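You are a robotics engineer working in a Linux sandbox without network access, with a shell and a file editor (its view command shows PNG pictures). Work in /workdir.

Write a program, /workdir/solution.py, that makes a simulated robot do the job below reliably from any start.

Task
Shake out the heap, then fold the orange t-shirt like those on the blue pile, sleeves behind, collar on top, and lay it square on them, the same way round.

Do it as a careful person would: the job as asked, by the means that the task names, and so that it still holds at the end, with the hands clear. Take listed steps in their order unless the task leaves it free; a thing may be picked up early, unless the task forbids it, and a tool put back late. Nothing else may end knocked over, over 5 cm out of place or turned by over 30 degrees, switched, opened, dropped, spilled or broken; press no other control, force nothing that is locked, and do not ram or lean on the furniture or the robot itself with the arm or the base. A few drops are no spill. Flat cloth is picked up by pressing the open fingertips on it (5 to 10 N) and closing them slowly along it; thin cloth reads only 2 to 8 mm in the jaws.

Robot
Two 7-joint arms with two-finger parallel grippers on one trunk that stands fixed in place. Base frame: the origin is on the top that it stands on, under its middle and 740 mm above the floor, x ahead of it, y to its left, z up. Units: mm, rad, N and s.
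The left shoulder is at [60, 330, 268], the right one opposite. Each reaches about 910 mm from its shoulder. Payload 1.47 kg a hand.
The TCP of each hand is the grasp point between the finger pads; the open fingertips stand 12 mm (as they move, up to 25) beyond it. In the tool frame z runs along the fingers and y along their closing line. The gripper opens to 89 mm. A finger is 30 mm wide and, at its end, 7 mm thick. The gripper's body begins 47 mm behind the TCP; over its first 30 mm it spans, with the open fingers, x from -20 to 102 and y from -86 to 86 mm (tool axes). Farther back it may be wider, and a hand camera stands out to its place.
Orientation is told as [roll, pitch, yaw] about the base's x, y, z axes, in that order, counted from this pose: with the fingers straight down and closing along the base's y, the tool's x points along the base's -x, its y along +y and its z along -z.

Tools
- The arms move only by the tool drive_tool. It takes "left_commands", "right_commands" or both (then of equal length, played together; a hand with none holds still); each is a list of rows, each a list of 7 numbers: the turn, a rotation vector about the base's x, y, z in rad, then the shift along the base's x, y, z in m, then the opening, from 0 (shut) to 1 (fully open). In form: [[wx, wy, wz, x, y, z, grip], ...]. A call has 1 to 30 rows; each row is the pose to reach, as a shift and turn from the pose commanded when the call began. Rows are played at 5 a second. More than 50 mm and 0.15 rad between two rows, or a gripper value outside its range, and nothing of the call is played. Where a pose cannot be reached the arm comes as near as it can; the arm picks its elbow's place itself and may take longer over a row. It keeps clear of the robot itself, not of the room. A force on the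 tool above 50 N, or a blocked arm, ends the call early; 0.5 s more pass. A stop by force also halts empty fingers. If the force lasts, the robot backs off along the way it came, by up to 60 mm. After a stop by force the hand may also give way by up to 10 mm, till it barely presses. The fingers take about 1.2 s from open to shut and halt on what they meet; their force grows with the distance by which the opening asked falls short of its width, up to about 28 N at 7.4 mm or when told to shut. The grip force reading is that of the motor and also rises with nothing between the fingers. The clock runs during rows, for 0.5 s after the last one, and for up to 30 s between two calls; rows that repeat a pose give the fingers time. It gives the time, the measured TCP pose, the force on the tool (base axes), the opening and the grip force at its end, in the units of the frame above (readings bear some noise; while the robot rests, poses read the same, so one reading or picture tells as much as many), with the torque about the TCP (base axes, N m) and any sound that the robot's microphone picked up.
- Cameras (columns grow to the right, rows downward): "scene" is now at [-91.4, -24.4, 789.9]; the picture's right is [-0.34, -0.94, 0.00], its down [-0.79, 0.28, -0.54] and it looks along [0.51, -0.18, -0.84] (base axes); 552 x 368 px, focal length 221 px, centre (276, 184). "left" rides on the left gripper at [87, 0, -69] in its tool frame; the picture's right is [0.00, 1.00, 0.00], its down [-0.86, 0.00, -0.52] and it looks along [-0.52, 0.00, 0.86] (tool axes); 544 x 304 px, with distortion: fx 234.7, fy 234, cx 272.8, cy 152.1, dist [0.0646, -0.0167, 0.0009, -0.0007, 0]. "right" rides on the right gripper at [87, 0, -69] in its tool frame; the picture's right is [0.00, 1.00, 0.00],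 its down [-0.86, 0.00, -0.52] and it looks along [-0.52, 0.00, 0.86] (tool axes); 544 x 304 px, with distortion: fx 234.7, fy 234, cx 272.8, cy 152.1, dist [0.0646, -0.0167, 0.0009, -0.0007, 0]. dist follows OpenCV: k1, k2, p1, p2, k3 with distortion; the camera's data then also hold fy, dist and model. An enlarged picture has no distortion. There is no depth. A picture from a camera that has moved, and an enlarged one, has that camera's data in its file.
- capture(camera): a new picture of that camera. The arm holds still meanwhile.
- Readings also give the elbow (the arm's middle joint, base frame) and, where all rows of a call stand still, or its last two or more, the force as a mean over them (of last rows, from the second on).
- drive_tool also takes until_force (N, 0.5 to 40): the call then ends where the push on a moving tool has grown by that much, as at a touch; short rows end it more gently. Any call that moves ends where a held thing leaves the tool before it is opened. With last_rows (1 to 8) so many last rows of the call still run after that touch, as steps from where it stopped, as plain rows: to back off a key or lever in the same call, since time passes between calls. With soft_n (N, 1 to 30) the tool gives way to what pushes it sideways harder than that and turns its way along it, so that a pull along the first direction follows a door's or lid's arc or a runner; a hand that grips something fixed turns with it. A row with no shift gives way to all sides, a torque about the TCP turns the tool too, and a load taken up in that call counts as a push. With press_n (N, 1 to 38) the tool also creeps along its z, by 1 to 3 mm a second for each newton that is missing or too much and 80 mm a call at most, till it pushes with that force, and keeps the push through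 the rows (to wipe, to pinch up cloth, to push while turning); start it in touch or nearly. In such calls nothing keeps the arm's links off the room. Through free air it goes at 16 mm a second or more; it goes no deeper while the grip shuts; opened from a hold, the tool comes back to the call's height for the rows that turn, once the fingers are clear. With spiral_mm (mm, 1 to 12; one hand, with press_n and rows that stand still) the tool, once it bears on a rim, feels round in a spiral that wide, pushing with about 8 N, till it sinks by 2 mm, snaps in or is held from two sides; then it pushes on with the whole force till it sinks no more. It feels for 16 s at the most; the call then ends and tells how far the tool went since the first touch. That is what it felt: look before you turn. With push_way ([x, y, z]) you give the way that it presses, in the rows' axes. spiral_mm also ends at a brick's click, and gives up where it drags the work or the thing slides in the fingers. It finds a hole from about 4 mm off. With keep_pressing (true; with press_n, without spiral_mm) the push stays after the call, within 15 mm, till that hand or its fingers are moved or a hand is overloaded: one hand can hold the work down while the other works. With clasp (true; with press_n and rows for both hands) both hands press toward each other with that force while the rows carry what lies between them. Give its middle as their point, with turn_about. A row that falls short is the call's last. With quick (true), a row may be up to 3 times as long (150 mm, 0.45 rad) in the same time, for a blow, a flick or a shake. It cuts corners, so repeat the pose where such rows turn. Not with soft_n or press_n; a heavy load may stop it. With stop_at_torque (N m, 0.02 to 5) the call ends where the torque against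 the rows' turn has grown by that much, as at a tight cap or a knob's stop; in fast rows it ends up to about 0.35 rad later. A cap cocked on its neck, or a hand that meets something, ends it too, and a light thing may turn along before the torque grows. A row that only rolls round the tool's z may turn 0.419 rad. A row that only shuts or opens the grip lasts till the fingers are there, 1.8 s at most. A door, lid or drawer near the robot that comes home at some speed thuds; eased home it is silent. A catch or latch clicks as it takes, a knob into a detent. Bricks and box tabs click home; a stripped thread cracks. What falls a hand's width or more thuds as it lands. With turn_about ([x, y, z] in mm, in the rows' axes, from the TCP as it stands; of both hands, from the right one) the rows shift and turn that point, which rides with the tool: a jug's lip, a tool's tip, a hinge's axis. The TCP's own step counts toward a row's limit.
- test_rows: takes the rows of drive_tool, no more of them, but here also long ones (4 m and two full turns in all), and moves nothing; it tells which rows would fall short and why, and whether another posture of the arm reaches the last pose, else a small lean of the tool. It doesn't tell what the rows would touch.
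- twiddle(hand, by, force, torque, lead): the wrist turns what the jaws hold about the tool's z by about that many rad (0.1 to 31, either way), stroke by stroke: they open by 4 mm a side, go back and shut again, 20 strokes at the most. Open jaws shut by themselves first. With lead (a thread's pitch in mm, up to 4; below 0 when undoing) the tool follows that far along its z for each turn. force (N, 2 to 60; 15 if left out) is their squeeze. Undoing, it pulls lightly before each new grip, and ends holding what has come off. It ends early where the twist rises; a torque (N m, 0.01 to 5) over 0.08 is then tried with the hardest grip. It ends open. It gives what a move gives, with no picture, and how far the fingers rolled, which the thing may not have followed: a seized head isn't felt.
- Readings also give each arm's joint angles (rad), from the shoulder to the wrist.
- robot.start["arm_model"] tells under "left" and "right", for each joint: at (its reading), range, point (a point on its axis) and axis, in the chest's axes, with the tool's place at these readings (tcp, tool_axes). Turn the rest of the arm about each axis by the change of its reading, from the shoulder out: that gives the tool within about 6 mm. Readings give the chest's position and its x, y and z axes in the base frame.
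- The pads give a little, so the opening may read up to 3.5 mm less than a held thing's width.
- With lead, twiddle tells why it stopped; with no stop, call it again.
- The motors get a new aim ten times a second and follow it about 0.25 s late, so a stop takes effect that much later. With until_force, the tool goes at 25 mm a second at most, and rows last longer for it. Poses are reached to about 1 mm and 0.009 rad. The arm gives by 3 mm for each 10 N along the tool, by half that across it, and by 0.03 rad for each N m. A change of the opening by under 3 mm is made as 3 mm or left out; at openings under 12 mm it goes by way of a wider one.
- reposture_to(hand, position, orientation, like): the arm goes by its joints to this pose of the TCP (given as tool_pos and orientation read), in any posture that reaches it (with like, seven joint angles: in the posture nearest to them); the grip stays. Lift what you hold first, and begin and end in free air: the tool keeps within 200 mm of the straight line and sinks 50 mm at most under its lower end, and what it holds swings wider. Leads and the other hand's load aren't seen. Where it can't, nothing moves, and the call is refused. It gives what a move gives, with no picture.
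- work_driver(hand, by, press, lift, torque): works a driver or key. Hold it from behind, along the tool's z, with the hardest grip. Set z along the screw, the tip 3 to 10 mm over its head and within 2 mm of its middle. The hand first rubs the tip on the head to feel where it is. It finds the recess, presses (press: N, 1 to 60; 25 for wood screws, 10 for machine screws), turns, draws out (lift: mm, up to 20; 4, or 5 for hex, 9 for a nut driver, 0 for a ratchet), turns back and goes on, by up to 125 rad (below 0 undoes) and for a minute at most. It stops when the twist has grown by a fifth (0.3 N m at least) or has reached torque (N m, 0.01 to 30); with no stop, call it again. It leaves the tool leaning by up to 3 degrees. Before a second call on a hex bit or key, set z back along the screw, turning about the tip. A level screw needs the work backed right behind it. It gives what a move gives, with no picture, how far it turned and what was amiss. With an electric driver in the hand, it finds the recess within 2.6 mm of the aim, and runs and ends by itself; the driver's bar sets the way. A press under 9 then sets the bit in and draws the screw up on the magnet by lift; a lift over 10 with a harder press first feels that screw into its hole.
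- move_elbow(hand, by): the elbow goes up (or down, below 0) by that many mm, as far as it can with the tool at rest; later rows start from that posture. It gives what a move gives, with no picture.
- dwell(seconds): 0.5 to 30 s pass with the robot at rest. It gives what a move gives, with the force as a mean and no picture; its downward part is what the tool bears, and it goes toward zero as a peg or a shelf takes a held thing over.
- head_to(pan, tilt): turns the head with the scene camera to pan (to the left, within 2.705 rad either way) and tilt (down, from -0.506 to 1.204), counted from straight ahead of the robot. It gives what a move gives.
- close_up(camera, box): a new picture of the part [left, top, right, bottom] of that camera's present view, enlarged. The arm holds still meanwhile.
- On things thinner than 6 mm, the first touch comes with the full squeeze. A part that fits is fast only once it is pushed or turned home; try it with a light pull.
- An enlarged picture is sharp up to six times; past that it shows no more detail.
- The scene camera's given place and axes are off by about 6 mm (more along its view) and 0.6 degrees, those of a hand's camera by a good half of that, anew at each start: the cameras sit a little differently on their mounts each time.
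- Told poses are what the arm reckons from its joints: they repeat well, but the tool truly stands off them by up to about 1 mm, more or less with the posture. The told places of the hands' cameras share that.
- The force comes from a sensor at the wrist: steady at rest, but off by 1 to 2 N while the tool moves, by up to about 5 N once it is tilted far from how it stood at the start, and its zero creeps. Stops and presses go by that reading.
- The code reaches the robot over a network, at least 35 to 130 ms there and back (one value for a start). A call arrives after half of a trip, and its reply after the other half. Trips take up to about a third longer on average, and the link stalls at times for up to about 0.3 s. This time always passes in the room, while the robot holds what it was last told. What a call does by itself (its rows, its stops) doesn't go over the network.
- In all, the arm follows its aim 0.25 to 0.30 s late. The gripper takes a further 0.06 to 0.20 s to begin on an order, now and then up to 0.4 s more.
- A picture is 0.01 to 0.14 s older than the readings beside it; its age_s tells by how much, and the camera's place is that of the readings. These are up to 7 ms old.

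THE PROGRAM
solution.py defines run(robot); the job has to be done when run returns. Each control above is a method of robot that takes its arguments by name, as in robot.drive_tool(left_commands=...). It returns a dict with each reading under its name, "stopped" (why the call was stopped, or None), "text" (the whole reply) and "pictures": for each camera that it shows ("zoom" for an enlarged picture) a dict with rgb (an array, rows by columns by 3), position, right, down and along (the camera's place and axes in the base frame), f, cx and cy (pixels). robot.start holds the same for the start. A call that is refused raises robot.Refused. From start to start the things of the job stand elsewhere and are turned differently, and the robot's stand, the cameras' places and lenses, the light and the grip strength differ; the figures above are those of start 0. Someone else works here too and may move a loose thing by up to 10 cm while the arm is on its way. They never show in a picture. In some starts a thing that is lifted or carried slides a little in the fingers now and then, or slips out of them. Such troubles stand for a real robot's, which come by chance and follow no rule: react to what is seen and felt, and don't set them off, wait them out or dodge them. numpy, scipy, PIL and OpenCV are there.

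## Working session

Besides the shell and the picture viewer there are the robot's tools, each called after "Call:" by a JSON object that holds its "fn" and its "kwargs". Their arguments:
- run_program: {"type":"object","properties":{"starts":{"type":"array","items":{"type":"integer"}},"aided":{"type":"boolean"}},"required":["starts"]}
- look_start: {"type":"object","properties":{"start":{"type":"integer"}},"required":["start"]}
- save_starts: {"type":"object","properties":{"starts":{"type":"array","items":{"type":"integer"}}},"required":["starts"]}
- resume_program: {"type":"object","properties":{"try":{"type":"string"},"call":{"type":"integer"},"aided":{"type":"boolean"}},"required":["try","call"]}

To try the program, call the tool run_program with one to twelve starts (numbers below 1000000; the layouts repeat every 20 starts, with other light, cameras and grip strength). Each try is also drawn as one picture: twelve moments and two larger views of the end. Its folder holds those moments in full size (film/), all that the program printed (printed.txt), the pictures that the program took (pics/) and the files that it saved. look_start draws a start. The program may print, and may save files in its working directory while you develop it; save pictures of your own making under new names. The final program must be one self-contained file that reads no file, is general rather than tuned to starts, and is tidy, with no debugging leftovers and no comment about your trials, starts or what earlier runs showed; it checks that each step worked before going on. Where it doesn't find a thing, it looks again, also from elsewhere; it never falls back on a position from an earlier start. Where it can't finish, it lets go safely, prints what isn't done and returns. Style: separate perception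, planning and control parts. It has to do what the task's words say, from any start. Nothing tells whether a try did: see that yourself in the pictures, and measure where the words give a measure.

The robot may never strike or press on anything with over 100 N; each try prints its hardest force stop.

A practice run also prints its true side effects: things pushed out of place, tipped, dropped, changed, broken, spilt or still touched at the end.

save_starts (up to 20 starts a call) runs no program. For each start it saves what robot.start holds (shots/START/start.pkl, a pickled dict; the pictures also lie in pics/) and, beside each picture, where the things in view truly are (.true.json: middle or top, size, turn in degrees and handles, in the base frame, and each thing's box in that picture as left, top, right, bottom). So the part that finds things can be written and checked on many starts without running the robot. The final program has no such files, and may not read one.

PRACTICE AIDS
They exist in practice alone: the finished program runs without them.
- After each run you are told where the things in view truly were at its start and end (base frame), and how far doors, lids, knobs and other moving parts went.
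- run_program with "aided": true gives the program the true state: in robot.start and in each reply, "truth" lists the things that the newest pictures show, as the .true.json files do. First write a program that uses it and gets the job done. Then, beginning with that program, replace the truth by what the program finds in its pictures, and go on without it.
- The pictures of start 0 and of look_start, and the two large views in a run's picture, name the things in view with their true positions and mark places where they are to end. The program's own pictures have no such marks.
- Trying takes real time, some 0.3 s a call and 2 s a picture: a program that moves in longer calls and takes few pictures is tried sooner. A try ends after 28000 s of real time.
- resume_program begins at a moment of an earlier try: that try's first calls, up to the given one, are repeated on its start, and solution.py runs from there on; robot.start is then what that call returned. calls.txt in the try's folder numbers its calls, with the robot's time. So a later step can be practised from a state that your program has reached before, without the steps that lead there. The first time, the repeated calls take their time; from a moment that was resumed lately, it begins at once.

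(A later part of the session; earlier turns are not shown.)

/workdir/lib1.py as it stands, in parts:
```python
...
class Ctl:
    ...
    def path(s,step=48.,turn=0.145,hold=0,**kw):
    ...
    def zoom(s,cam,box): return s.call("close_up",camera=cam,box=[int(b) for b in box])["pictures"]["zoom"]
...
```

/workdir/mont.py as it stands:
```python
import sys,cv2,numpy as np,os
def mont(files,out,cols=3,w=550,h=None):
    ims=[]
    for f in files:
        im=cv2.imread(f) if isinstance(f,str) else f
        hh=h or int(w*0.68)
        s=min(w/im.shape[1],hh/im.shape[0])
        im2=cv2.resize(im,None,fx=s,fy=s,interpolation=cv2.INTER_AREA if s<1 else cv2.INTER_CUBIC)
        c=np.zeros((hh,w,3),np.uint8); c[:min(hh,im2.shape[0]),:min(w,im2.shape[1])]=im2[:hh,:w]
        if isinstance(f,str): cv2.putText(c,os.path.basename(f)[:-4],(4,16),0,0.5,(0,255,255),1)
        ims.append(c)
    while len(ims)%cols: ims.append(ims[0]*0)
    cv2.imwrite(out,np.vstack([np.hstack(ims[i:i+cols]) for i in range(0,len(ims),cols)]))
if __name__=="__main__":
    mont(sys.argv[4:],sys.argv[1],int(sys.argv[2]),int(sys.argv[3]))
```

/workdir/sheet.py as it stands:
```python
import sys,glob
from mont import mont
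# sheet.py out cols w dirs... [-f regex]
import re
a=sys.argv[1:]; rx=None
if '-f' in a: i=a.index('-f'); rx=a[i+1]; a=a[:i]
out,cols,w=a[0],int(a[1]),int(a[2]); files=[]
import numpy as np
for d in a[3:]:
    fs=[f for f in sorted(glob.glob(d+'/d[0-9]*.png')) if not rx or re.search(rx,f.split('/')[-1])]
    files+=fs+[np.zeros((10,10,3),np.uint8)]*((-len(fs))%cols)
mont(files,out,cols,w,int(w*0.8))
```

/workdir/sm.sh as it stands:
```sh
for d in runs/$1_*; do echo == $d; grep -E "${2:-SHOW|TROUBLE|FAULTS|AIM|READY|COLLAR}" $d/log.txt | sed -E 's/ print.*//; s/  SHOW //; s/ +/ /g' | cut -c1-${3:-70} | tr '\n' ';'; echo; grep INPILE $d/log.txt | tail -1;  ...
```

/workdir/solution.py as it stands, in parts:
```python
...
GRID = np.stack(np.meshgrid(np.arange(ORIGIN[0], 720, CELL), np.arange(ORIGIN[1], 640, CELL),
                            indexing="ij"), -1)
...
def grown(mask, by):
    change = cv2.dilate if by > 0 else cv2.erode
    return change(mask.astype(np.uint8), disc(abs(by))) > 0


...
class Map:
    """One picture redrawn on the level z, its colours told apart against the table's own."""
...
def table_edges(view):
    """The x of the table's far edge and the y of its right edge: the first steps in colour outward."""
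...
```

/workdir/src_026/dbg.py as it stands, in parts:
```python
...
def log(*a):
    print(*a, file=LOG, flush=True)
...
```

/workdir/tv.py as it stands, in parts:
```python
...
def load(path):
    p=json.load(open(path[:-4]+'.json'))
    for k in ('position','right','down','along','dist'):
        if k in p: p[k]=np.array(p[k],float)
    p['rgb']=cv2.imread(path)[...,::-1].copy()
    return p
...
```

View /workdir/s.png

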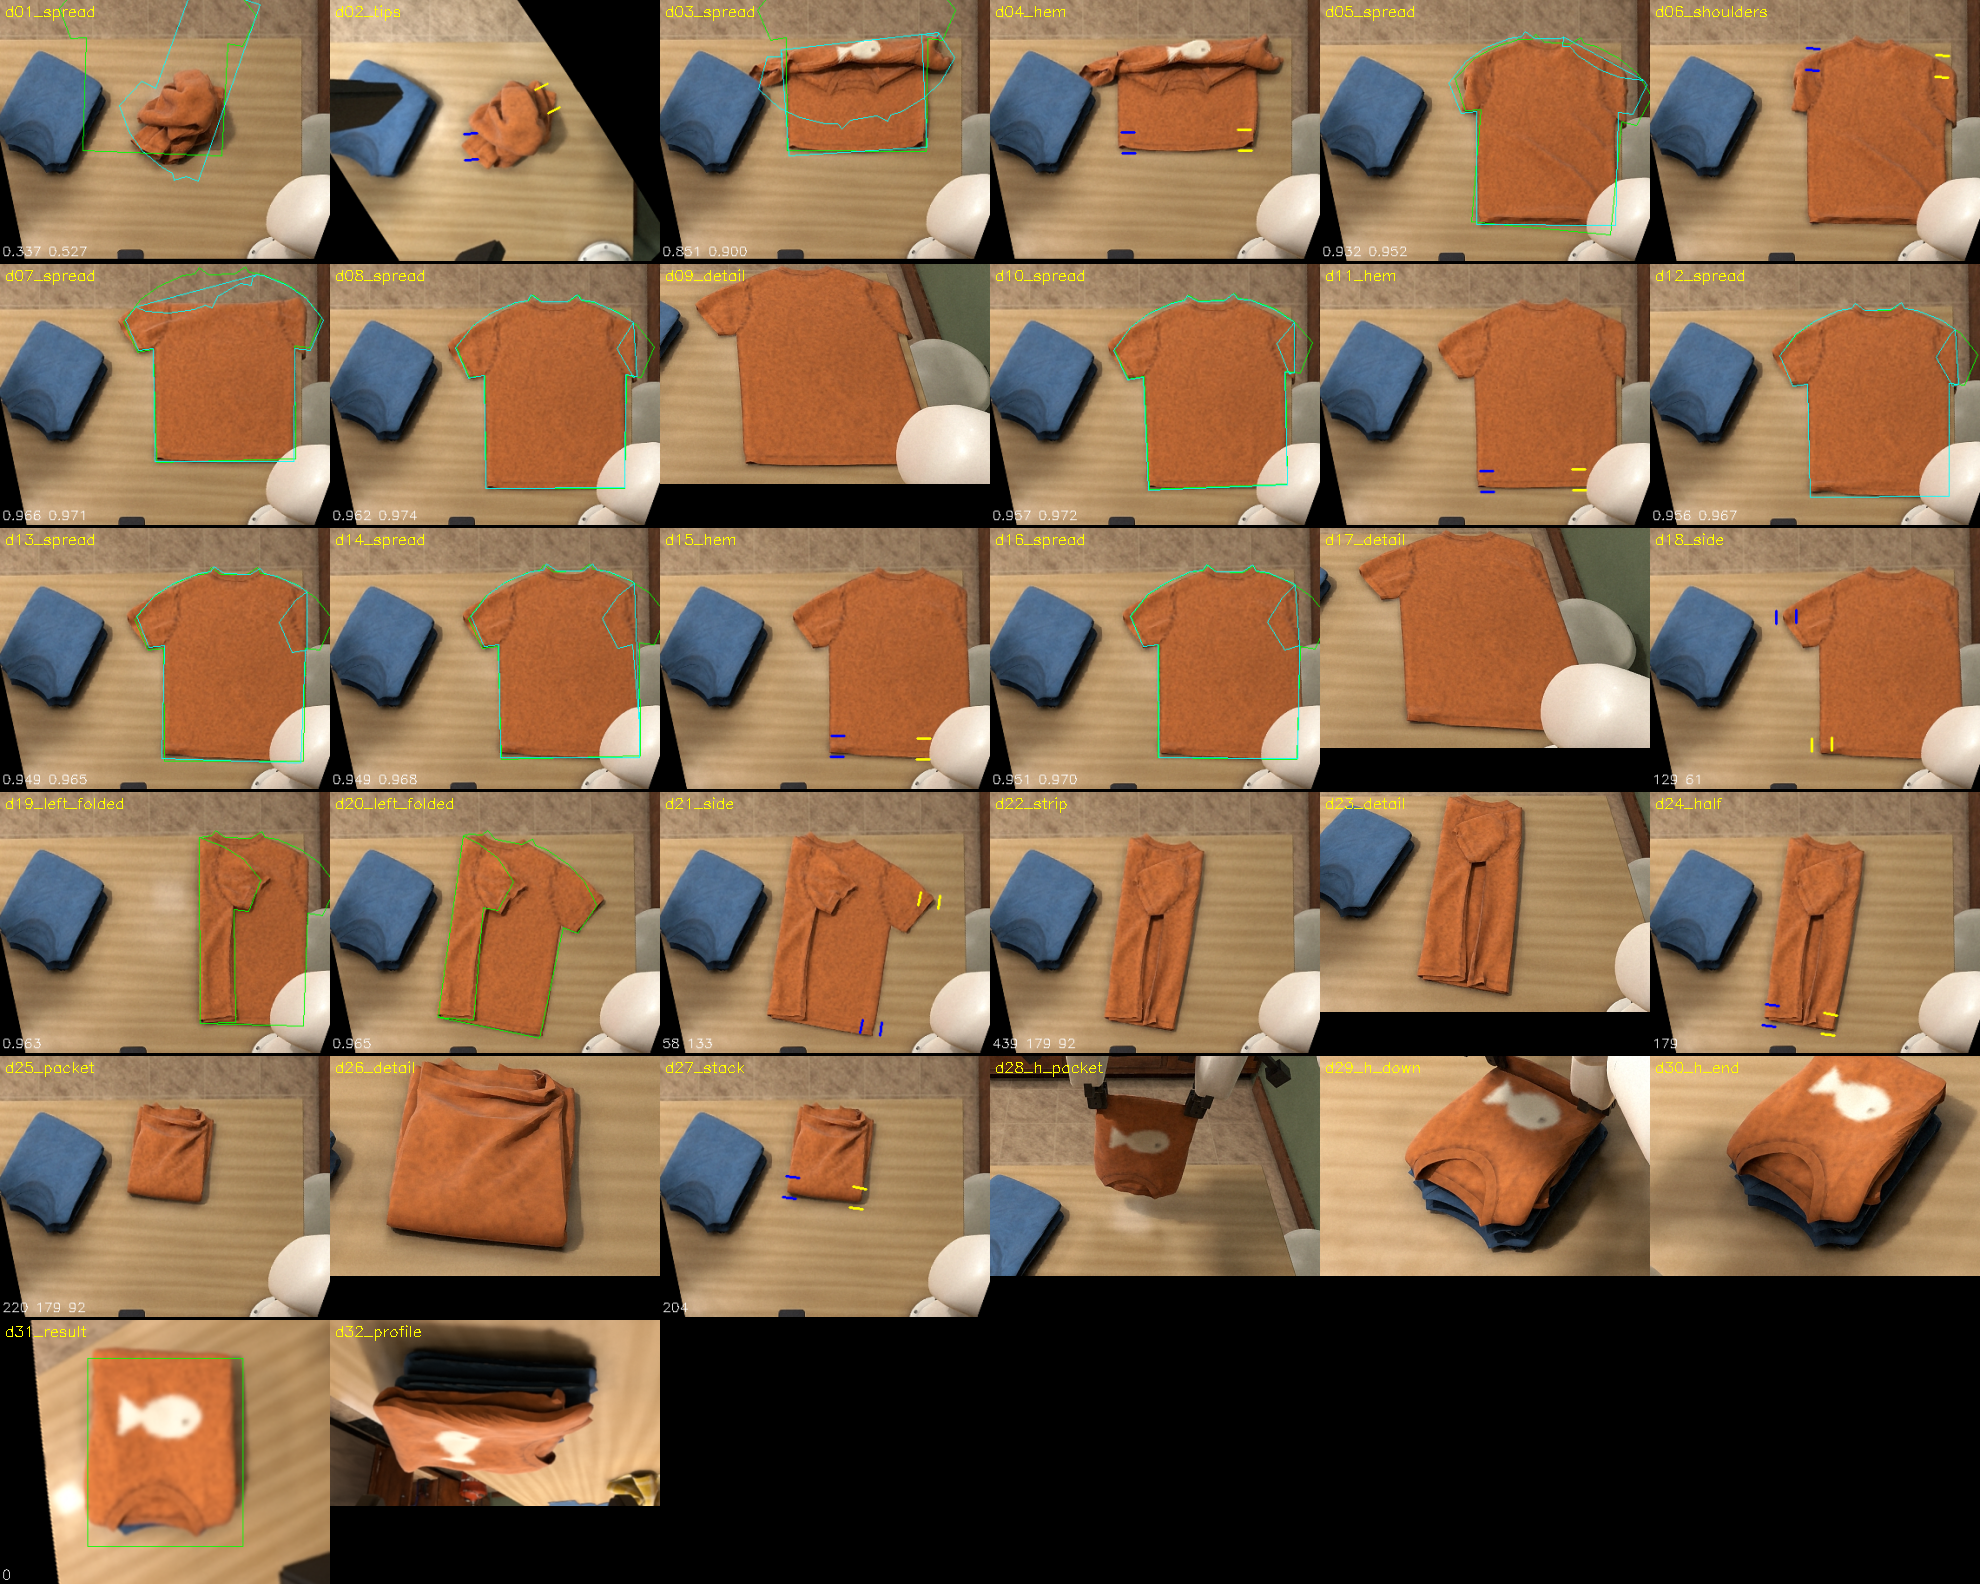

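```bash
cd /workdir; python3 sheet.py s.png 7 285 runs/027_start729 runs/027_start722 runs/027_start720 runs/027_start736 runs/027_start738 -f 'detail|h_packet|h_down|profile'; python3 grip.py runs/027_start7*; sh sm.sh 027 'SHOW [0-9]+ (strip|packet|side|left folded)' 300 | sed 's/print 0.0//g'
```

```text
027_start720 in ? op ? tap ? strip 185 pk ['220', '187', '93'] w [[7.5, 7.2], [7.2, 6.9]] z [np.float64(30.0), np.float64(31.0)] span 161 hang y [-36, 36, -33, 53] y (91, -96)
027_start721 in ? op ? tap ? strip 174 pk ['219', '176', '92'] w [[6.8, 6.0], [6.0, 6.0]] z [np.float64(32.0), np.float64(30.0)] span 158 hang y [-20, 36, -35, 51] y (83, -86)
027_start722 in ? op ? tap ? strip 188 pk ['232', '192', '91'] w [[6.0, 4.3], [5.3, 4.1]] z [np.float64(31.0), np.float64(32.0)] span 160 hang y [-53, 33, -42, 31] y (103, -90)
027_start724 in ? op ? tap ? strip 170 pk ['222', '170', '94'] w [[7.3, 6.5], [6.5, 6.5]] z [np.float64(31.0), np.float64(30.0)] span 157 hang y [-18, 35, -49, 67] y (88, -90)
027_start725 in ? op ? tap ? strip 178 pk ['225', '178', '92'] w [[7.6, 6.1], [6.5, 6.1]] z [np.float64(31.0), np.float64(31.0)] span 157 hang y [-21, 36, -20, 56] y (88, -87)
027_start727 in ? op ? tap ? strip 185 pk ['224', '187', '91'] w [[6.3, 6.3], [5.9, 6.3]] z [np.float64(31.0), np.float64(32.0)] span 158 hang y [-27, 42, -40, 55] y (91, -95)
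027_start729 in ? op ? tap ? strip 182 pk ['221', '184', '91'] w [[7.6, 6.5], [6.5, 6.5]] z [np.float64(31.0), np.float64(31.0)] span 157 hang y [-16, 39, -27, 59] y (83, -79)
027_start732 in ? op ? tap ? strip 179 pk ['220', '179', '92'] w [[7.2, 6.5], [7.2, 4.8]] z [np.float64(31.0), np.float64(31.0)] span 157 hang y [-63, 10, -70, 41] y (86, -88)
027_start733 in ? op ? tap ? strip 173 pk ['223', '173', '92'] w [[7.2, 7.2], [6.8, 6.5]] z [np.float64(30.0), np.float64(32.0)] span 158 hang y [-54, 15, -66, 46] y (84, -95)
027_start736 in ? op ? tap ? strip 181 pk ['222', '182', '91'] w [[7.2, 7.9], [6.5, 7.2]] z [np.float64(32.0), np.float64(31.0)] span 157 hang y [-41, 21, -43, 46] y (83, -98)
027_start738 in ? op ? tap ? strip 180 pk ['218', '183', '91'] w [[6.8, 7.9], [6.4, 7.7]] z [np.float64(32.0), np.float64(31.0)] span 157 hang y [-24, 62, -30, 48] y (92, -93)
027_start739 in ? op ? tap ? strip 180 pk ['223', '182', '91'] w [[7.2, 6.8], [6.8, 6.0]] z [np.float64(31.0), np.float64(31.0)] span 158 hang y [-28, 30, -47, 26] y (87, -88)
== runs/027_start720
12 side 130 60;13 left folded 0.976 [155. -19. 0. 92. 96.];14 side 64 130;15 strip 441 185 93;18 packet 220 187 93;
  INPILE own [[-58, -57, 49], [-61, 35, 48], [9, -44, 63], [-13, 41, 52]] box [[136, -78], [125, 89], [-79, 91], [-78, -96]] neck [-88, 1, 43] top 71.0 pile seen [2, -1, 0]
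== runs/027_start721
12 side 125 61;13 left folded 0.976 [ 161. -172. -1. 92. 83.];14 left folded 0.973 [164. -17. -0. 93. 90.];15 side 63 125;16 strip 437 174 94;19 packet 219 176 92;
  INPILE own [[-75, -35, 51], [-68, 32, 47], [0, -44, 60], [-3, 39, 59]] box [[114, 80], [-94, 83], [-88, -86], [119, -80]] neck [-93, 4, 43] top 73.0 pile seen [2, -2, 0]
== runs/027_start722
12 side 129 55;13 left folded 0.981 [160. -57. 0. 91. 88.];14 left folded 0.979 [158. -12. 0. 91. 90.];15 side 58 127;16 strip 438 188 92;19 packet 232 192 91;
  INPILE own [[-46, -63, 50], [-40, 36, 46], [-24, -38, 65], [-17, 22, 51]] box [[114, -90], [120, 82], [-100, 103], [-100, -86]] neck [-107, 12, 43] top 80.0 pile seen [2, 0, 0]
== runs/027_start724
12 side 129 60;13 left folded 0.976 [161. -7. 0. 91. 82.];14 side 62 130;15 strip 438 170 94;18 packet 222 170 94;
  INPILE own [[-51, -31, 47], [-49, 33, 52], [-9, -53, 56], [-12, 61, 57]] box [[129, -79], [127, 84], [-91, 88], [-83, -90]] neck [-94, 0, 43] top 73.0 pile seen [0, 0, 0]
== runs/027_start725
6 side ;16 side 113 55;17 left folded 0.975 [154. -49. 2. 91. 88.];18 left folded 0.976 [157. -17. 0. 90. 93.];19 side 58 124;20 strip 441 178 93;23 packet 225 178 92;
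  INPILE own [[-66, -41, 45], [-63, 33, 45], [17, -26, 66], [-19, 46, 54]] box [[118, 84], [-90, 88], [-92, -87], [118, -86]] neck [-95, 2, 43] top 77.0 pile seen [1, -1, 0]
== runs/027_start727
6 side ;16 side 127 59;17 left folded 0.980 [ 163. -183. 5. 93. 97.];18 left folded 0.972 [165. -14. 2. 91. 95.];19 side 69 119;20 strip 436 185 92;23 packet 224 187 91;
  INPILE own [[-77, -49, 46], [-69, 37, 52], [-25, -47, 60], [-21, 41, 53]] box [[111, 81], [-85, 91], [-87, -95], [112, -90]] neck [-94, -5, 43] top 74.0 pile seen [0, -2, 0]
== runs/027_start729
6 side ;14 side 127 57;15 left folded 0.978 [ 157. -164. 0. 93. 80.];16 left folded 0.969 [162. -13. 0. 93. 81.];17 side 59 127;18 strip 436 182 90;21 packet 221 184 91;
  INPILE own [[-64, -29, 46], [-61, 41, 46], [-29, -30, 62], [-21, 49, 51]] box [[122, 80], [-109, 83], [-96, -75], [116, -79]] neck [-100, 27, 43] top 74.0 pile seen [2, -1, 0]
== runs/027_start732
18 side 129 61;19 left folded 0.963 [ 144. -240. -1. 91. 84.];20 left folded 0.965 [144. -28. -11. 94. 93.];21 side 58 133;22 strip 439 179 92;25 packet 220 179 92;
  INPILE own [[-68, -61, 43], [-60, 34, 49], [-11, -56, 60], [-16, 53, 59]] box [[123, 75], [-87, 86], [-91, -81], [115, -88]] neck [-90, 9, 43] top 77.0 pile seen [1, -2, -1]
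== runs/027_start733
12 side 121 57;13 left folded 0.975 [ 161. -133. 0. 93. 91.];14 left folded 0.967 [160. -17. -7. 91. 89.];15 side 62 130;16 strip 437 173 94;19 packet 223 173 92;
  INPILE own [[-67, -56, 46], [-56, 34, 55], [-20, -51, 61], [-24, 54, 56]] box [[120, -78], [115, 82], [-102, 84], [-92, -95]] neck [-103, -5, 43] top 74.0 pile seen [3, 0, 1]
== runs/027_start736
12 side 124 59;13 left folded 0.977 [ 159. -167. -3. 93. 86.];14 left folded 0.969 [162. -17. -4. 93. 89.];15 side 57 127;16 strip 435 181 93;19 packet 222 182 91;
  INPILE own [[-58, -53, 49], [-51, 26, 47], [7, -50, 71], [-4, 34, 59]] box [[118, -88], [118, 83], [-99, 72], [-85, -98]] neck [-96, 1, 43] top 77.0 pile seen [2, -1, 0]
== runs/027_start738
10 side 125 56;11 left folded 0.979 [ 153. -101. 0. 91. 87.];12 left folded 0.972 [155. -16. 1. 90. 88.];13 side 59 124;14 strip 437 180 94;17 packet 218 183 91;
  INPILE own [[-64, -40, 50], [-56, 56, 53], [-30, -33, 62], [-10, 35, 58]] box [[115, 85], [-95, 92], [-88, -93], [122, -76]] neck [-99, -3, 43] top 72.0 pile seen [2, 0, 0]
== runs/027_start739
12 side 129 60;13 left folded 0.984 [157. -26. 0. 91. 87.];14 side 62 116;15 strip 436 180 92;18 packet 223 182 91;
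  INPILE own [[-53, -38, 45], [-58, 30, 48], [2, -53, 60], [1, 26, 62]] box [[125, -86], [121, 83], [-79, 87], [-86, -88]] neck [-87, 8, 43] top 77.0 pile seen [2, 0, 0]
```

View /workdir/s.png

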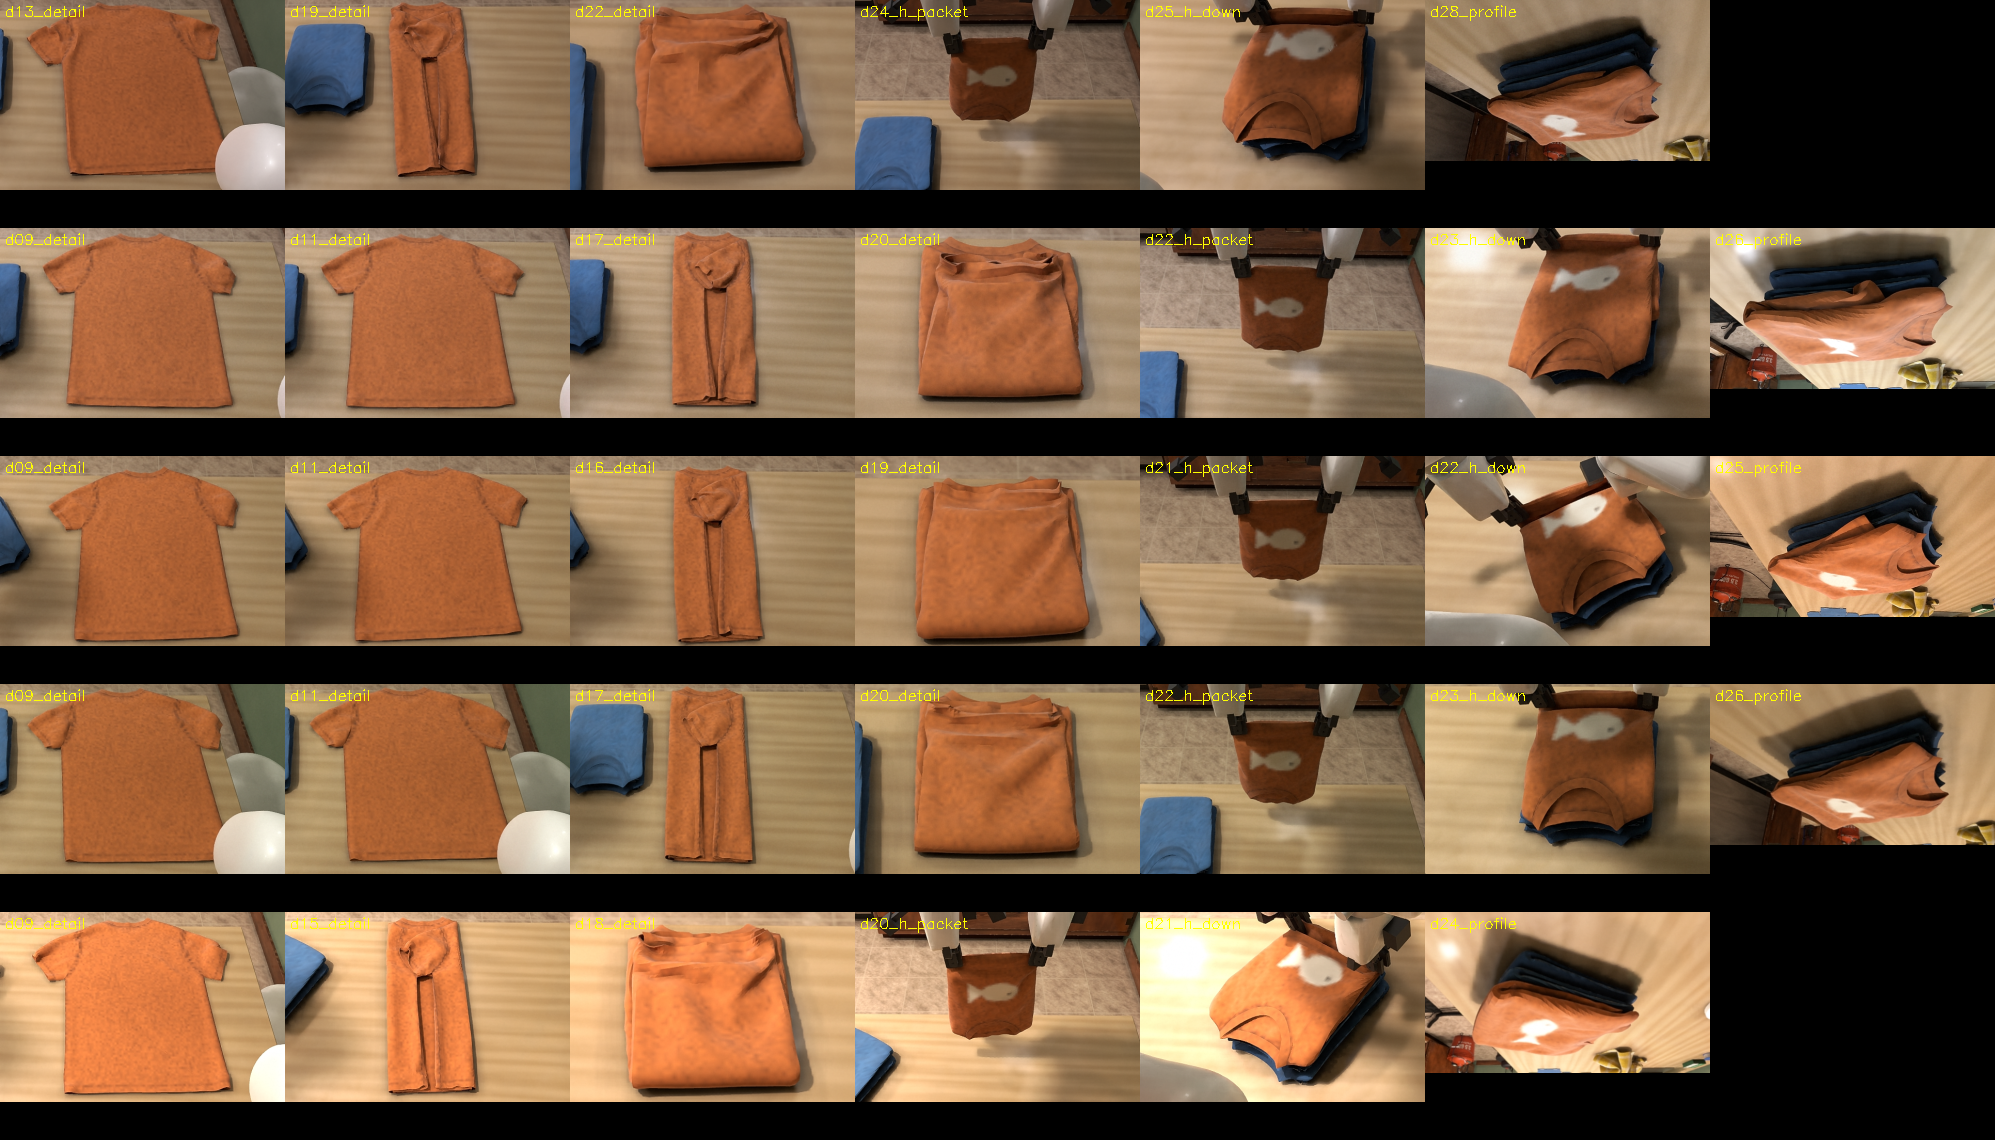

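```bash
cd /workdir; cat > neck.py <<'EOF'
import sys,re,ast,numpy as np
for d in sys.argv[1:]:
    L=open(d+'/log.txt').read().split('\n'); out=[]
    for i,l in enumerate(L):
        m=re.match(r'\s+TRUTH (\S+(?: folded)?) (\[\[.*?\]\]) neck (\[.*?\])',l)
        if m and m[1] in('strip','packet','down','end'):
            own=np.array(ast.literal_eval(m[2]),float); neck=np.array(ast.literal_eval(m[3]))
            # last hands
            hl=[x for x in L[:i] if '|l ' in x][-1]; h=re.findall(r'\|[lr] (-?\d+) (-?\d+) (-?\d+)',hl); h=np.array(h,float)
            if neck[2]>60 or m[1]=='down':
                mid=h.mean(0); u=(h[0]-h[1])[:2]; u/=np.linalg.norm(u); out.append(f"{m[1]}:{(neck[:2]-mid[:2])@u:.0f}")
    inp=[l for l in L if 'INPILE' in l][-1]
    print(d[-8:],' '.join(out),re.search(r'box.*top \S+',inp)[0])
EOF
python3 neck.py runs/027_start7* runs/026_start* runs/025_start[45][0-9][0-9] 2>&1; ls runs/027_start729; python3 sheet.py s.png 4 500 runs/027_start729 -f 'd1[6-9]|d2[0-7]'
```

```text
start720 packet:11 down:-11 box [[136, -78], [125, 89], [-79, 91], [-78, -96]] neck [-88, 1, 43] top 71.0
start721 packet:8 down:7 box [[114, 80], [-94, 83], [-88, -86], [119, -80]] neck [-93, 4, 43] top 73.0
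start722 packet:10 down:13 box [[114, -90], [120, 82], [-100, 103], [-100, -86]] neck [-107, 12, 43] top 80.0
start724 packet:7 down:-15 box [[129, -79], [127, 84], [-91, 88], [-83, -90]] neck [-94, 0, 43] top 73.0
start725 packet:7 down:4 box [[118, 84], [-90, 88], [-92, -87], [118, -86]] neck [-95, 2, 43] top 77.0
start727 packet:-1 down:-4 box [[111, 81], [-85, 91], [-87, -95], [112, -90]] neck [-94, -5, 43] top 74.0
start729 packet:19 down:28 box [[122, 80], [-109, 83], [-96, -75], [116, -79]] neck [-100, 27, 43] top 74.0
start732 packet:10 down:14 box [[123, 75], [-87, 86], [-91, -81], [115, -88]] neck [-90, 9, 43] top 77.0
start733 packet:-2 down:-8 box [[120, -78], [115, 82], [-102, 84], [-92, -95]] neck [-103, -5, 43] top 74.0
start736 packet:10 down:1 box [[118, -88], [118, 83], [-99, 72], [-85, -98]] neck [-96, 1, 43] top 77.0
start738 packet:1 down:1 box [[115, 85], [-95, 92], [-88, -93], [122, -76]] neck [-99, -3, 43] top 72.0
start739 packet:11 down:6 box [[125, -86], [121, 83], [-79, 87], [-86, -88]] neck [-87, 8, 43] top 77.0
start603 packet:2 down:2 box [[118, -77], [112, 85], [-104, 92], [-90, -105]] neck [-107, 3, 43] top 77.0
start636 packet:6 down:11 box [[109, -83], [112, 76], [-97, 88], [-101, -80]] neck [-101, 8, 43] top 78.0
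start657 packet:-10 down:-36 box [[129, -78], [112, 85], [-109, 79], [-83, -113]] neck [-109, -20, 43] top 72.0
start678 packet:3 down:1 box [[105, 85], [-107, 85], [-98, -82], [111, -79]] neck [-104, -2, 43] top 78.0
start699 packet:-2 down:-10 box [[121, -88], [120, 81], [-102, 91], [-101, -96]] neck [-110, -7, 43] top 73.0
start711 packet:13 down:28 box [[107, -90], [125, 75], [-87, 119], [-89, -137]] neck [-114, 27, 42] top 75.0
start480 packet:22 down:12 box [[106, -80], [116, 80], [-98, 118], [-91, -127]] neck [-118, 29, 39] top 73.0
Traceback (most recent call last):
  File "/workdir/neck.py", line 12, in <module>
    inp=[l for l in L if 'INPILE' in l][-1]
        ~~~~~~~~~~~~~~~~~~~~~~~~~~~~~~~^^^^
IndexError: list index out of range
calls.txt
d01_spread.png
d02_tips.png
d03_spread.png
d04_hem.png
d05_spread.png
d06_side.png
d07_spread.png
d08_hem.png
d09_spread.png
d10_shoulders.png
d11_spread.png
d12_spread.png
d13_detail.png
d14_side.png
d15_left_folded.png
d16_left_folded.png
d17_side.png
d18_strip.png
d19_detail.png
d20_half.png
d21_packet.png
d22_detail.png
d23_stack.png
d24_h_packet.png
d25_h_down.png
d26_h_end.png
d27_result.png
d28_profile.png
film
film.png
log.txt
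pics
printed.txt
solution.py
```

View /workdir/s.png

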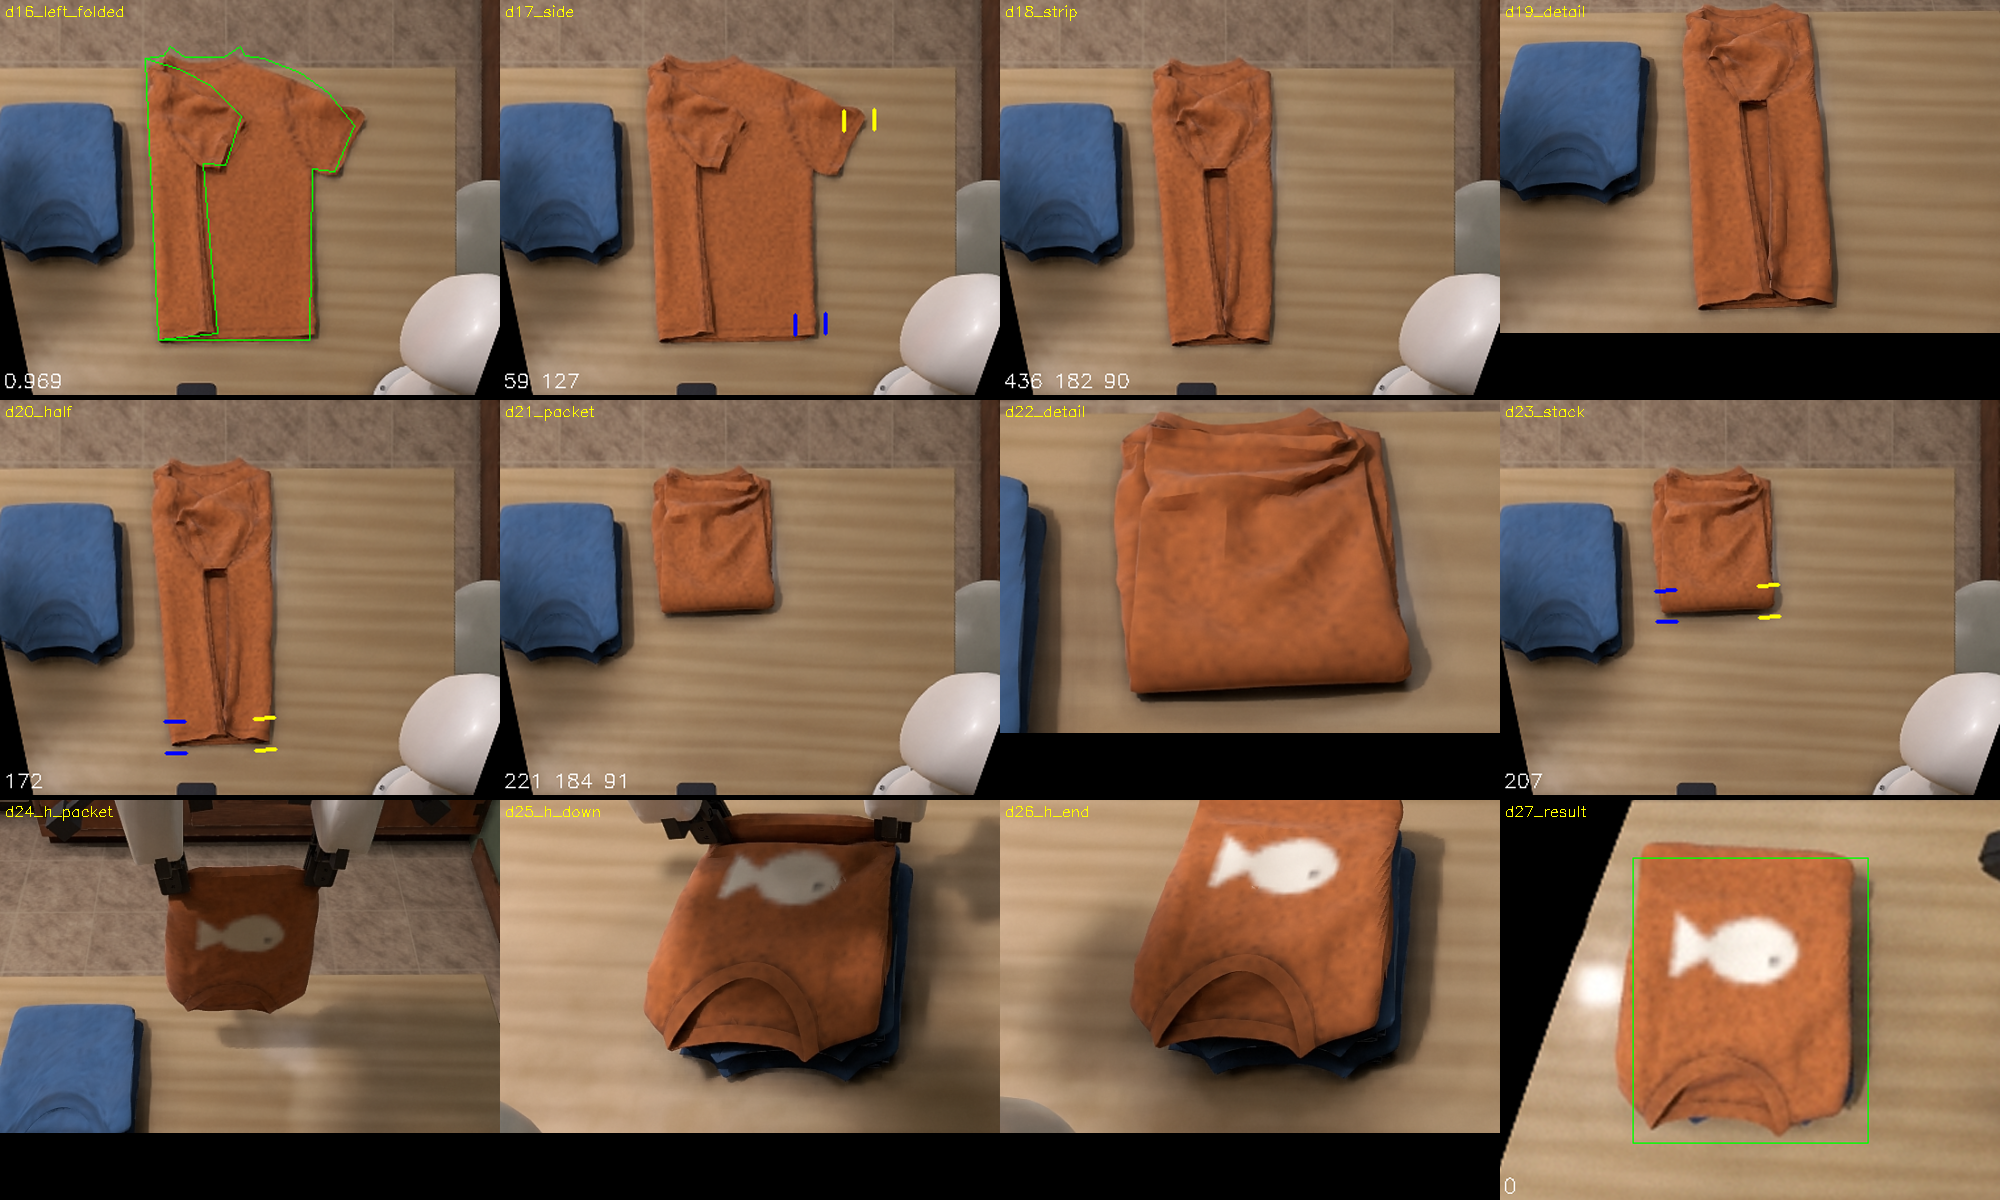

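```bash
cd /workdir; grep -A5 -B2 "REFUSED left \[ 136" runs/027_start732/log.txt | cut -c1-220; grep -A5 -B2 "REFUSED right" runs/027_start721/log.txt | cut -c1-220;  grep -A4 "REFUSED left" runs/027_start720/log.txt | cut -c1-220
cat > minreach.py <<'EOF'
import re,glob,numpy as np
rows=[]
for d in sorted(glob.glob('runs/02[2-7]_*')):
    try: L=open(d+'/log.txt').read().split('\n')
    except: continue
    tag=None
    for i,l in enumerate(L):
        m=re.match(r'\s+SHOW \d+ (\w+)',l)
        if m and m[1] in('hem','side','shoulders','tips','half','stack'): tag=m[1]; n=0
        h=re.findall(r'\|[lr] (-?\d+) (-?\d+) (-?\d+) F \S+ \S+ \S+ w(\S+)',l)
        if tag and h and float(h[0][3])<15:
            h=np.array(h,float); r=np.hypot(h[:,0]-60,h[:,1]-[330,-330])
            rows.append((round(r.min()),d[5:],tag,h[:,:2].tolist(),h[:,3].tolist(),'STOP' if 'stopped' in l else '')); tag=None
for r in sorted(rows)[:14]: print(r)
EOF
python3 minreach.py
```

```text
  TRUTH side [[119, -182, 2], [163, -18, 14], [462, -138, 13], [438, -319, 8]] neck [566.0, -92.0, 3.0] open 0.75 top 20.0 {}
  PILE [401.0, 180.0, 31.0] 61.0
  REFUSED left [ 136.2 -187.7  122.     3.     0.    -0.    30. ] it found no way there; nothing moved
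[190] reposture_to t=307.6 real=3  |l 380 480 300 F -0.2 -0.2 -0.3 w30.0 q -0.4 -0.4 -0.0 2.3 -0.0 1.3 -1.6 |r 429 -322 122 F 0.4 0.1 0.0 w30.0 q 0.0 -0.2 0.0 2.6 0.0 0.8 0.2
[191] reposture_to t=311.5 real=4  |l 136 -188 122 F 0.0 -0.3 -0.1 w30.0 q 1.7 0.3 -0.3 2.0 0.1 0.9 1.2 |r 429 -322 122 F 0.4 0.1 0.0 w30.0 q 0.0 -0.2 0.0 2.6 0.0 0.8 0.2
[192] drive_tool t=312.9 real=1  |l 136 -187 122 F -0.2 -0.2 0.0 w40.1 q 1.7 0.3 -0.3 2.0 0.1 0.9 1.2 |r 429 -322 122 F 0.5 -0.3 -0.4 w40.1 q 0.0 -0.2 0.0 2.6 0.0 0.8 0.2
[193] capture t=None real=1 
  shift left [6. 6.] 0.003
[119] drive_tool t=209.8 real=45  |l 488 -198 68 F 0.0 0.1 -0.2 w2.9 q 0.7 0.9 0.3 1.1 -0.2 1.1 1.0 |r 193 -152 50 F 0.1 -0.1 -0.1 w2.9 q 0.3 -0.5 0.7 3.0 0.5 0.8 0.6
[120] drive_tool t=213.0 real=23  |l 486 -237 176 F 0.2 -0.3 0.0 w35.5 q 0.8 0.8 0.3 1.0 -0.2 1.2 1.1 |r 200 -192 158 F 0.1 -0.1 -0.6 w36.0 q 0.2 -0.6 0.6 2.7 0.2 1.4 0.5
  REFUSED right [ 380.  -480.   300.     3.2    0.    -0.    36. ] it found no way there; nothing moved
[121] reposture_to t=216.4 real=4  |l 380 480 300 F 0.2 0.0 -0.1 w35.5 q -0.4 -0.4 -0.0 2.2 -0.0 1.3 -0.4 |r 200 -192 158 F 0.1 0.2 -0.2 w36.0 q 0.2 -0.6 0.6 2.7 0.2 1.4 0.5
[122] reposture_to t=218.3 real=2  |l 380 480 300 F 0.2 -0.1 0.0 w35.5 q -0.4 -0.4 -0.0 2.2 -0.0 1.3 -0.4 |r 380 -482 300 F 0.1 -0.4 0.1 w36.0 q -0.4 -0.4 -0.0 2.2 -0.0 1.3 -0.5
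[123] drive_tool t=219.1 real=2  |l 380 480 300 F 0.1 -0.1 -0.1 w35.5 q -0.4 -0.4 -0.0 2.2 -0.0 1.3 -0.4 |r 380 -478 300 F -0.1 -0.2 0.0 w36.0 q -0.4 -0.4 -0.0 2.2 -0.0 1.3 -0.5
[124] capture t=None real=1 
  beside 0.0
  REFUSED left [339.  -17.7 182.    1.7   0.   -0.   88.8] it found no way there; nothing moved
[25] reposture_to t=29.2 real=2  |l 379 480 300 F -0.3 0.3 -0.1 w88.8 q -0.5 -0.4 0.0 2.3 0.0 1.3 1.3 |r 454 -201 182 F 0.3 -0.3 0.2 w88.8 q 0.3 -0.1 0.0 2.3 0.0 1.0 1.4
[26] reposture_to t=32.3 real=4  |l 339 -18 182 F 0.2 0.2 -0.4 w88.8 q 0.8 -0.0 0.1 2.2 0.0 0.9 -0.6 |r 454 -200 182 F 0.0 -0.3 0.0 w88.8 q 0.3 -0.1 0.0 2.3 0.0 1.0 1.4
[27] drive_tool t=33.7 real=2  |l 339 -18 121 F -0.1 0.1 -0.1 w54.9 q 0.8 0.1 0.1 2.3 -0.0 0.7 -0.6 |r 454 -201 123 F -0.1 -0.3 -0.3 w54.9 q 0.3 -0.0 0.0 2.4 0.0 0.8 1.4
[28] capture t=None real=1 
(130, '027_start732', 'hem', [[177.0, -92.0], [190.0, -328.0]], [3.6, 0.0], 'STOP')
(142, '023_start441', 'hem', [[149.0, -88.0], [202.0, -326.0]], [3.5, 0.0], 'STOP')
(152, '025_start503', 'hem', [[195.0, 15.0], [194.0, -258.0]], [8.4, 1.6], '')
(153, '025_start503', 'hem', [[207.0, 7.0], [197.0, -262.0]], [4.7, 10.5], '')
(159, '025_start503', 'hem', [[173.0, 21.0], [192.0, -242.0]], [3.7, 1.9], '')
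(163, '025_start503', 'hem', [[188.0, 0.0], [212.0, -270.0]], [3.7, 2.5], '')
(175, '023_start441', 'hem', [[158.0, -63.0], [235.0, -330.0]], [3.5, 0.0], '')
(175, '025_start595', 'hem', [[186.0, 23.0], [217.0, -252.0]], [3.7, 2.4], '')
(190, '025_start526', 'hem', [[189.0, 53.0], [220.0, -228.0]], [3.5, 2.4], '')
(222, '023_start471', 'hem', [[249.0, 73.0], [245.0, -207.0]], [3.6, 3.6], '')
(223, '023_start471', 'hem', [[251.0, 72.0], [241.0, -200.0]], [3.6, 3.6], '')
(223, '023_start471', 'hem', [[251.0, 78.0], [243.0, -203.0]], [3.6, 3.6], '')
(224, '023_start471', 'hem', [[251.0, 72.0], [246.0, -205.0]], [3.6, 3.6], '')
(225, '023_start471', 'hem', [[251.0, 75.0], [244.0, -200.0]], [4.5, 4.5], '')
```

```bash
cd /workdir; cat tv.py | head -30; ls runs/027_start732/pics | head -12; cat > edge_t.py <<'EOF'
import sys,glob,numpy as np,cv2,os
sys.path.insert(0,'/workdir'); import tv
os.makedirs('/workdir/tmp/e_start0',exist_ok=True); os.chdir('/workdir/tmp/e_start0')
import importlib.util
sp=importlib.util.spec_from_file_location('sol','/workdir/solution.py'); m=importlib.util.module_from_spec(sp); sp.loader.exec_module(m)
ims=[]
for d in sorted(glob.glob('/workdir/runs/02[67]_*')):
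    f=sorted(glob.glob(d+'/pics/*zoom.png'))[0]; v=m.Map(tv.load(f),0)
    bare = v.seen & ~m.grown(v.orange | v.blue, 10); x,y=m.GRID[:,0,0],m.GRID[0,:,1]
    c=np.ma.masked_array(v.light, np.dstack([~bare]*3)).compress((x>400)&(x<560),0); c=np.ma.median(c,0)
    st=np.ma.abs(c[6:]-c[:-6]).sum(1).filled(0.); pl=-y[3:-3]
    sel=(pl>=340)&(pl<=450)
    print(d[-3:],m.table_edges(v),' '.join(f'{100*s:2.0f}' for s in st[sel][::-2]))
print(' '*19,pl[sel][::-2])
EOF
python3 edge_t.py
```

```text
import pickle,json,numpy as np,cv2
from lib0 import project
def load(path):
    p=json.load(open(path[:-4]+'.json'))
    for k in ('position','right','down','along','dist'):
        if k in p: p[k]=np.array(p[k],float)
    p['rgb']=cv2.imread(path)[...,::-1].copy()
    return p
def top(pic,x0=-200,x1=700,y0=-550,y1=650,res=2.,z=0):
    xs=np.arange(x1,x0,-res);ys=np.arange(y1,y0,-res)
    X,Y=np.meshgrid(xs,ys,indexing='ij')
    uv=project(pic,np.stack([X,Y,X*0+z],-1)).astype(np.float32)-0.5
    return cv2.remap(pic['rgb'],uv[...,0],uv[...,1],cv2.INTER_LINEAR)
def grid(im,x1=700,y1=650,res=2.,step=100):
    im=im.copy()
    for x in range(-200,800,step):
        r=int((x1-x)/res); cv2.line(im,(0,r),(im.shape[1],r),(255,255,255),1); cv2.putText(im,str(x),(0,r-2),0,0.35,(255,255,0),1)
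    for y in range(-600,800,step):
        c=int((y1-y)/res); cv2.line(im,(c,0),(c,im.shape[0]),(255,255,255),1); cv2.putText(im,str(y),(c+2,10),0,0.35,(255,255,0),1)
    return im
000_left.json
000_left.png
000_right.json
000_right.png
000_scene.json
000_scene.png
006_scene.json
006_scene.png
007_zoom.json
007_zoom.png
008_scene.json
008_scene.png
603 (590.0, -422.0)  1  1  1  1  1  1  2  1  2  2  1  1  8 28 34 27 12  4  6  8 65 68 67  2  1  1  2  3
636 (598.0, -432.0)  1  2  1  1  0  1  1  2  1  2  3  2  1  1  2 11 29 29 24  5  5  6 10 72 72 67  2  2
657 (584.0, -422.0)  1  1  1  1  1  0  1  1  1  1  1  1  5 23 33 28 19  5  7  8 68 68 66  3  3  3  2  2
678 (588.0, -428.0)  1  1  1  1  0  1  1  1  1  2  2  1  2 15 31 30 26  4  2  3  6  8 69 70 67  3  3  1
699 (574.0, -392.0)  2  2  1  2  1  1  2  2  2  2  1  5 21 32 27 18  4  5  7 29  0  0  0  0  0  0  0  0
711 (572.0, -390.0)  1  1  1  1  1  0  1  1  1  2  0  4 23 33 29 16  4  6  8  0  0  0  0  0  0  0  0  0
720 (564.0, -398.0)  1  2  1  1  1  1  1  0  2  1  1  1  1  7 27 31 25  9  3  6  8  0  0  0  0  0  0  0
721 (586.0, -426.0)  1  1  1  1  1  1  1  1  1  2  1  1  1  9 29 32 21  7  3  6  7 58 73 75  0  3  1  0
722 (584.0, -402.0)  1  1  0  1  1  1  1  1  1  2  2  2  2  2 10 27 30 21  8  3  4  6  6  0  0  0  0  0
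724 (586.0, -440.0)  1  1  1  1  2  1  0  1  0  1  1  1  1  1  1  1  6 22 32 27 17  2  4  6  8 71 74 72
725 (576.0, -396.0)  1  1  2  1  1  1  1  0  1  2  1  1  2 18 31 30 21  3  2  5  7  0  0  0  0  0  0  0
727 (594.0, -422.0)  1  1  1  1  1  1  1  2  1  1  1  1  4 16 33 27 30  2  5  6 64 73 73  5  2  3  4  5
729 (588.0, -430.0)  1  1  1  1  1  1  1  1  0  2  2  0  1  7 28 36 27 11  1  4  6  8 68 70 69  2  4  3
732 (592.0, -424.0)  2  1  1  1  1  1  1  1  1  1  1  2  4 14 31 30 26  5  4  5  8 74 78 75  2  6  2  4
733 (576.0, -402.0)  1  1  1  1  1  1  1  1  1  1  0  2  2  2  5 25 32 25 16  1  4  6  6  0  0  0  0  0
736 (586.0, -428.0)  1  0  1  1  1  1  1  1  1  1  1  1  1  9 28 32 23  8  2  5  7  9 73 74 72  3  2  3
738 (574.0, -392.0)  1  1  0  1  1  0  1  0  1  1  2  4 22 32 28 25  3  6  7  0  0  0  0  0  0  0  0  0
739 (574.0, -400.0)  1  2  1  1  1  1  1  1  1  1  1  3  1  4 22 35 33 21  5  6  9  0  0  0  0  0  0  0
                    [340. 344. 348. 352. 356. 360. 364. 368. 372. 376. 380. 384. 388. 392.
 396. 400. 404. 408. 412. 416. 420. 424. 428. 432. 436. 440. 444. 448.]
```

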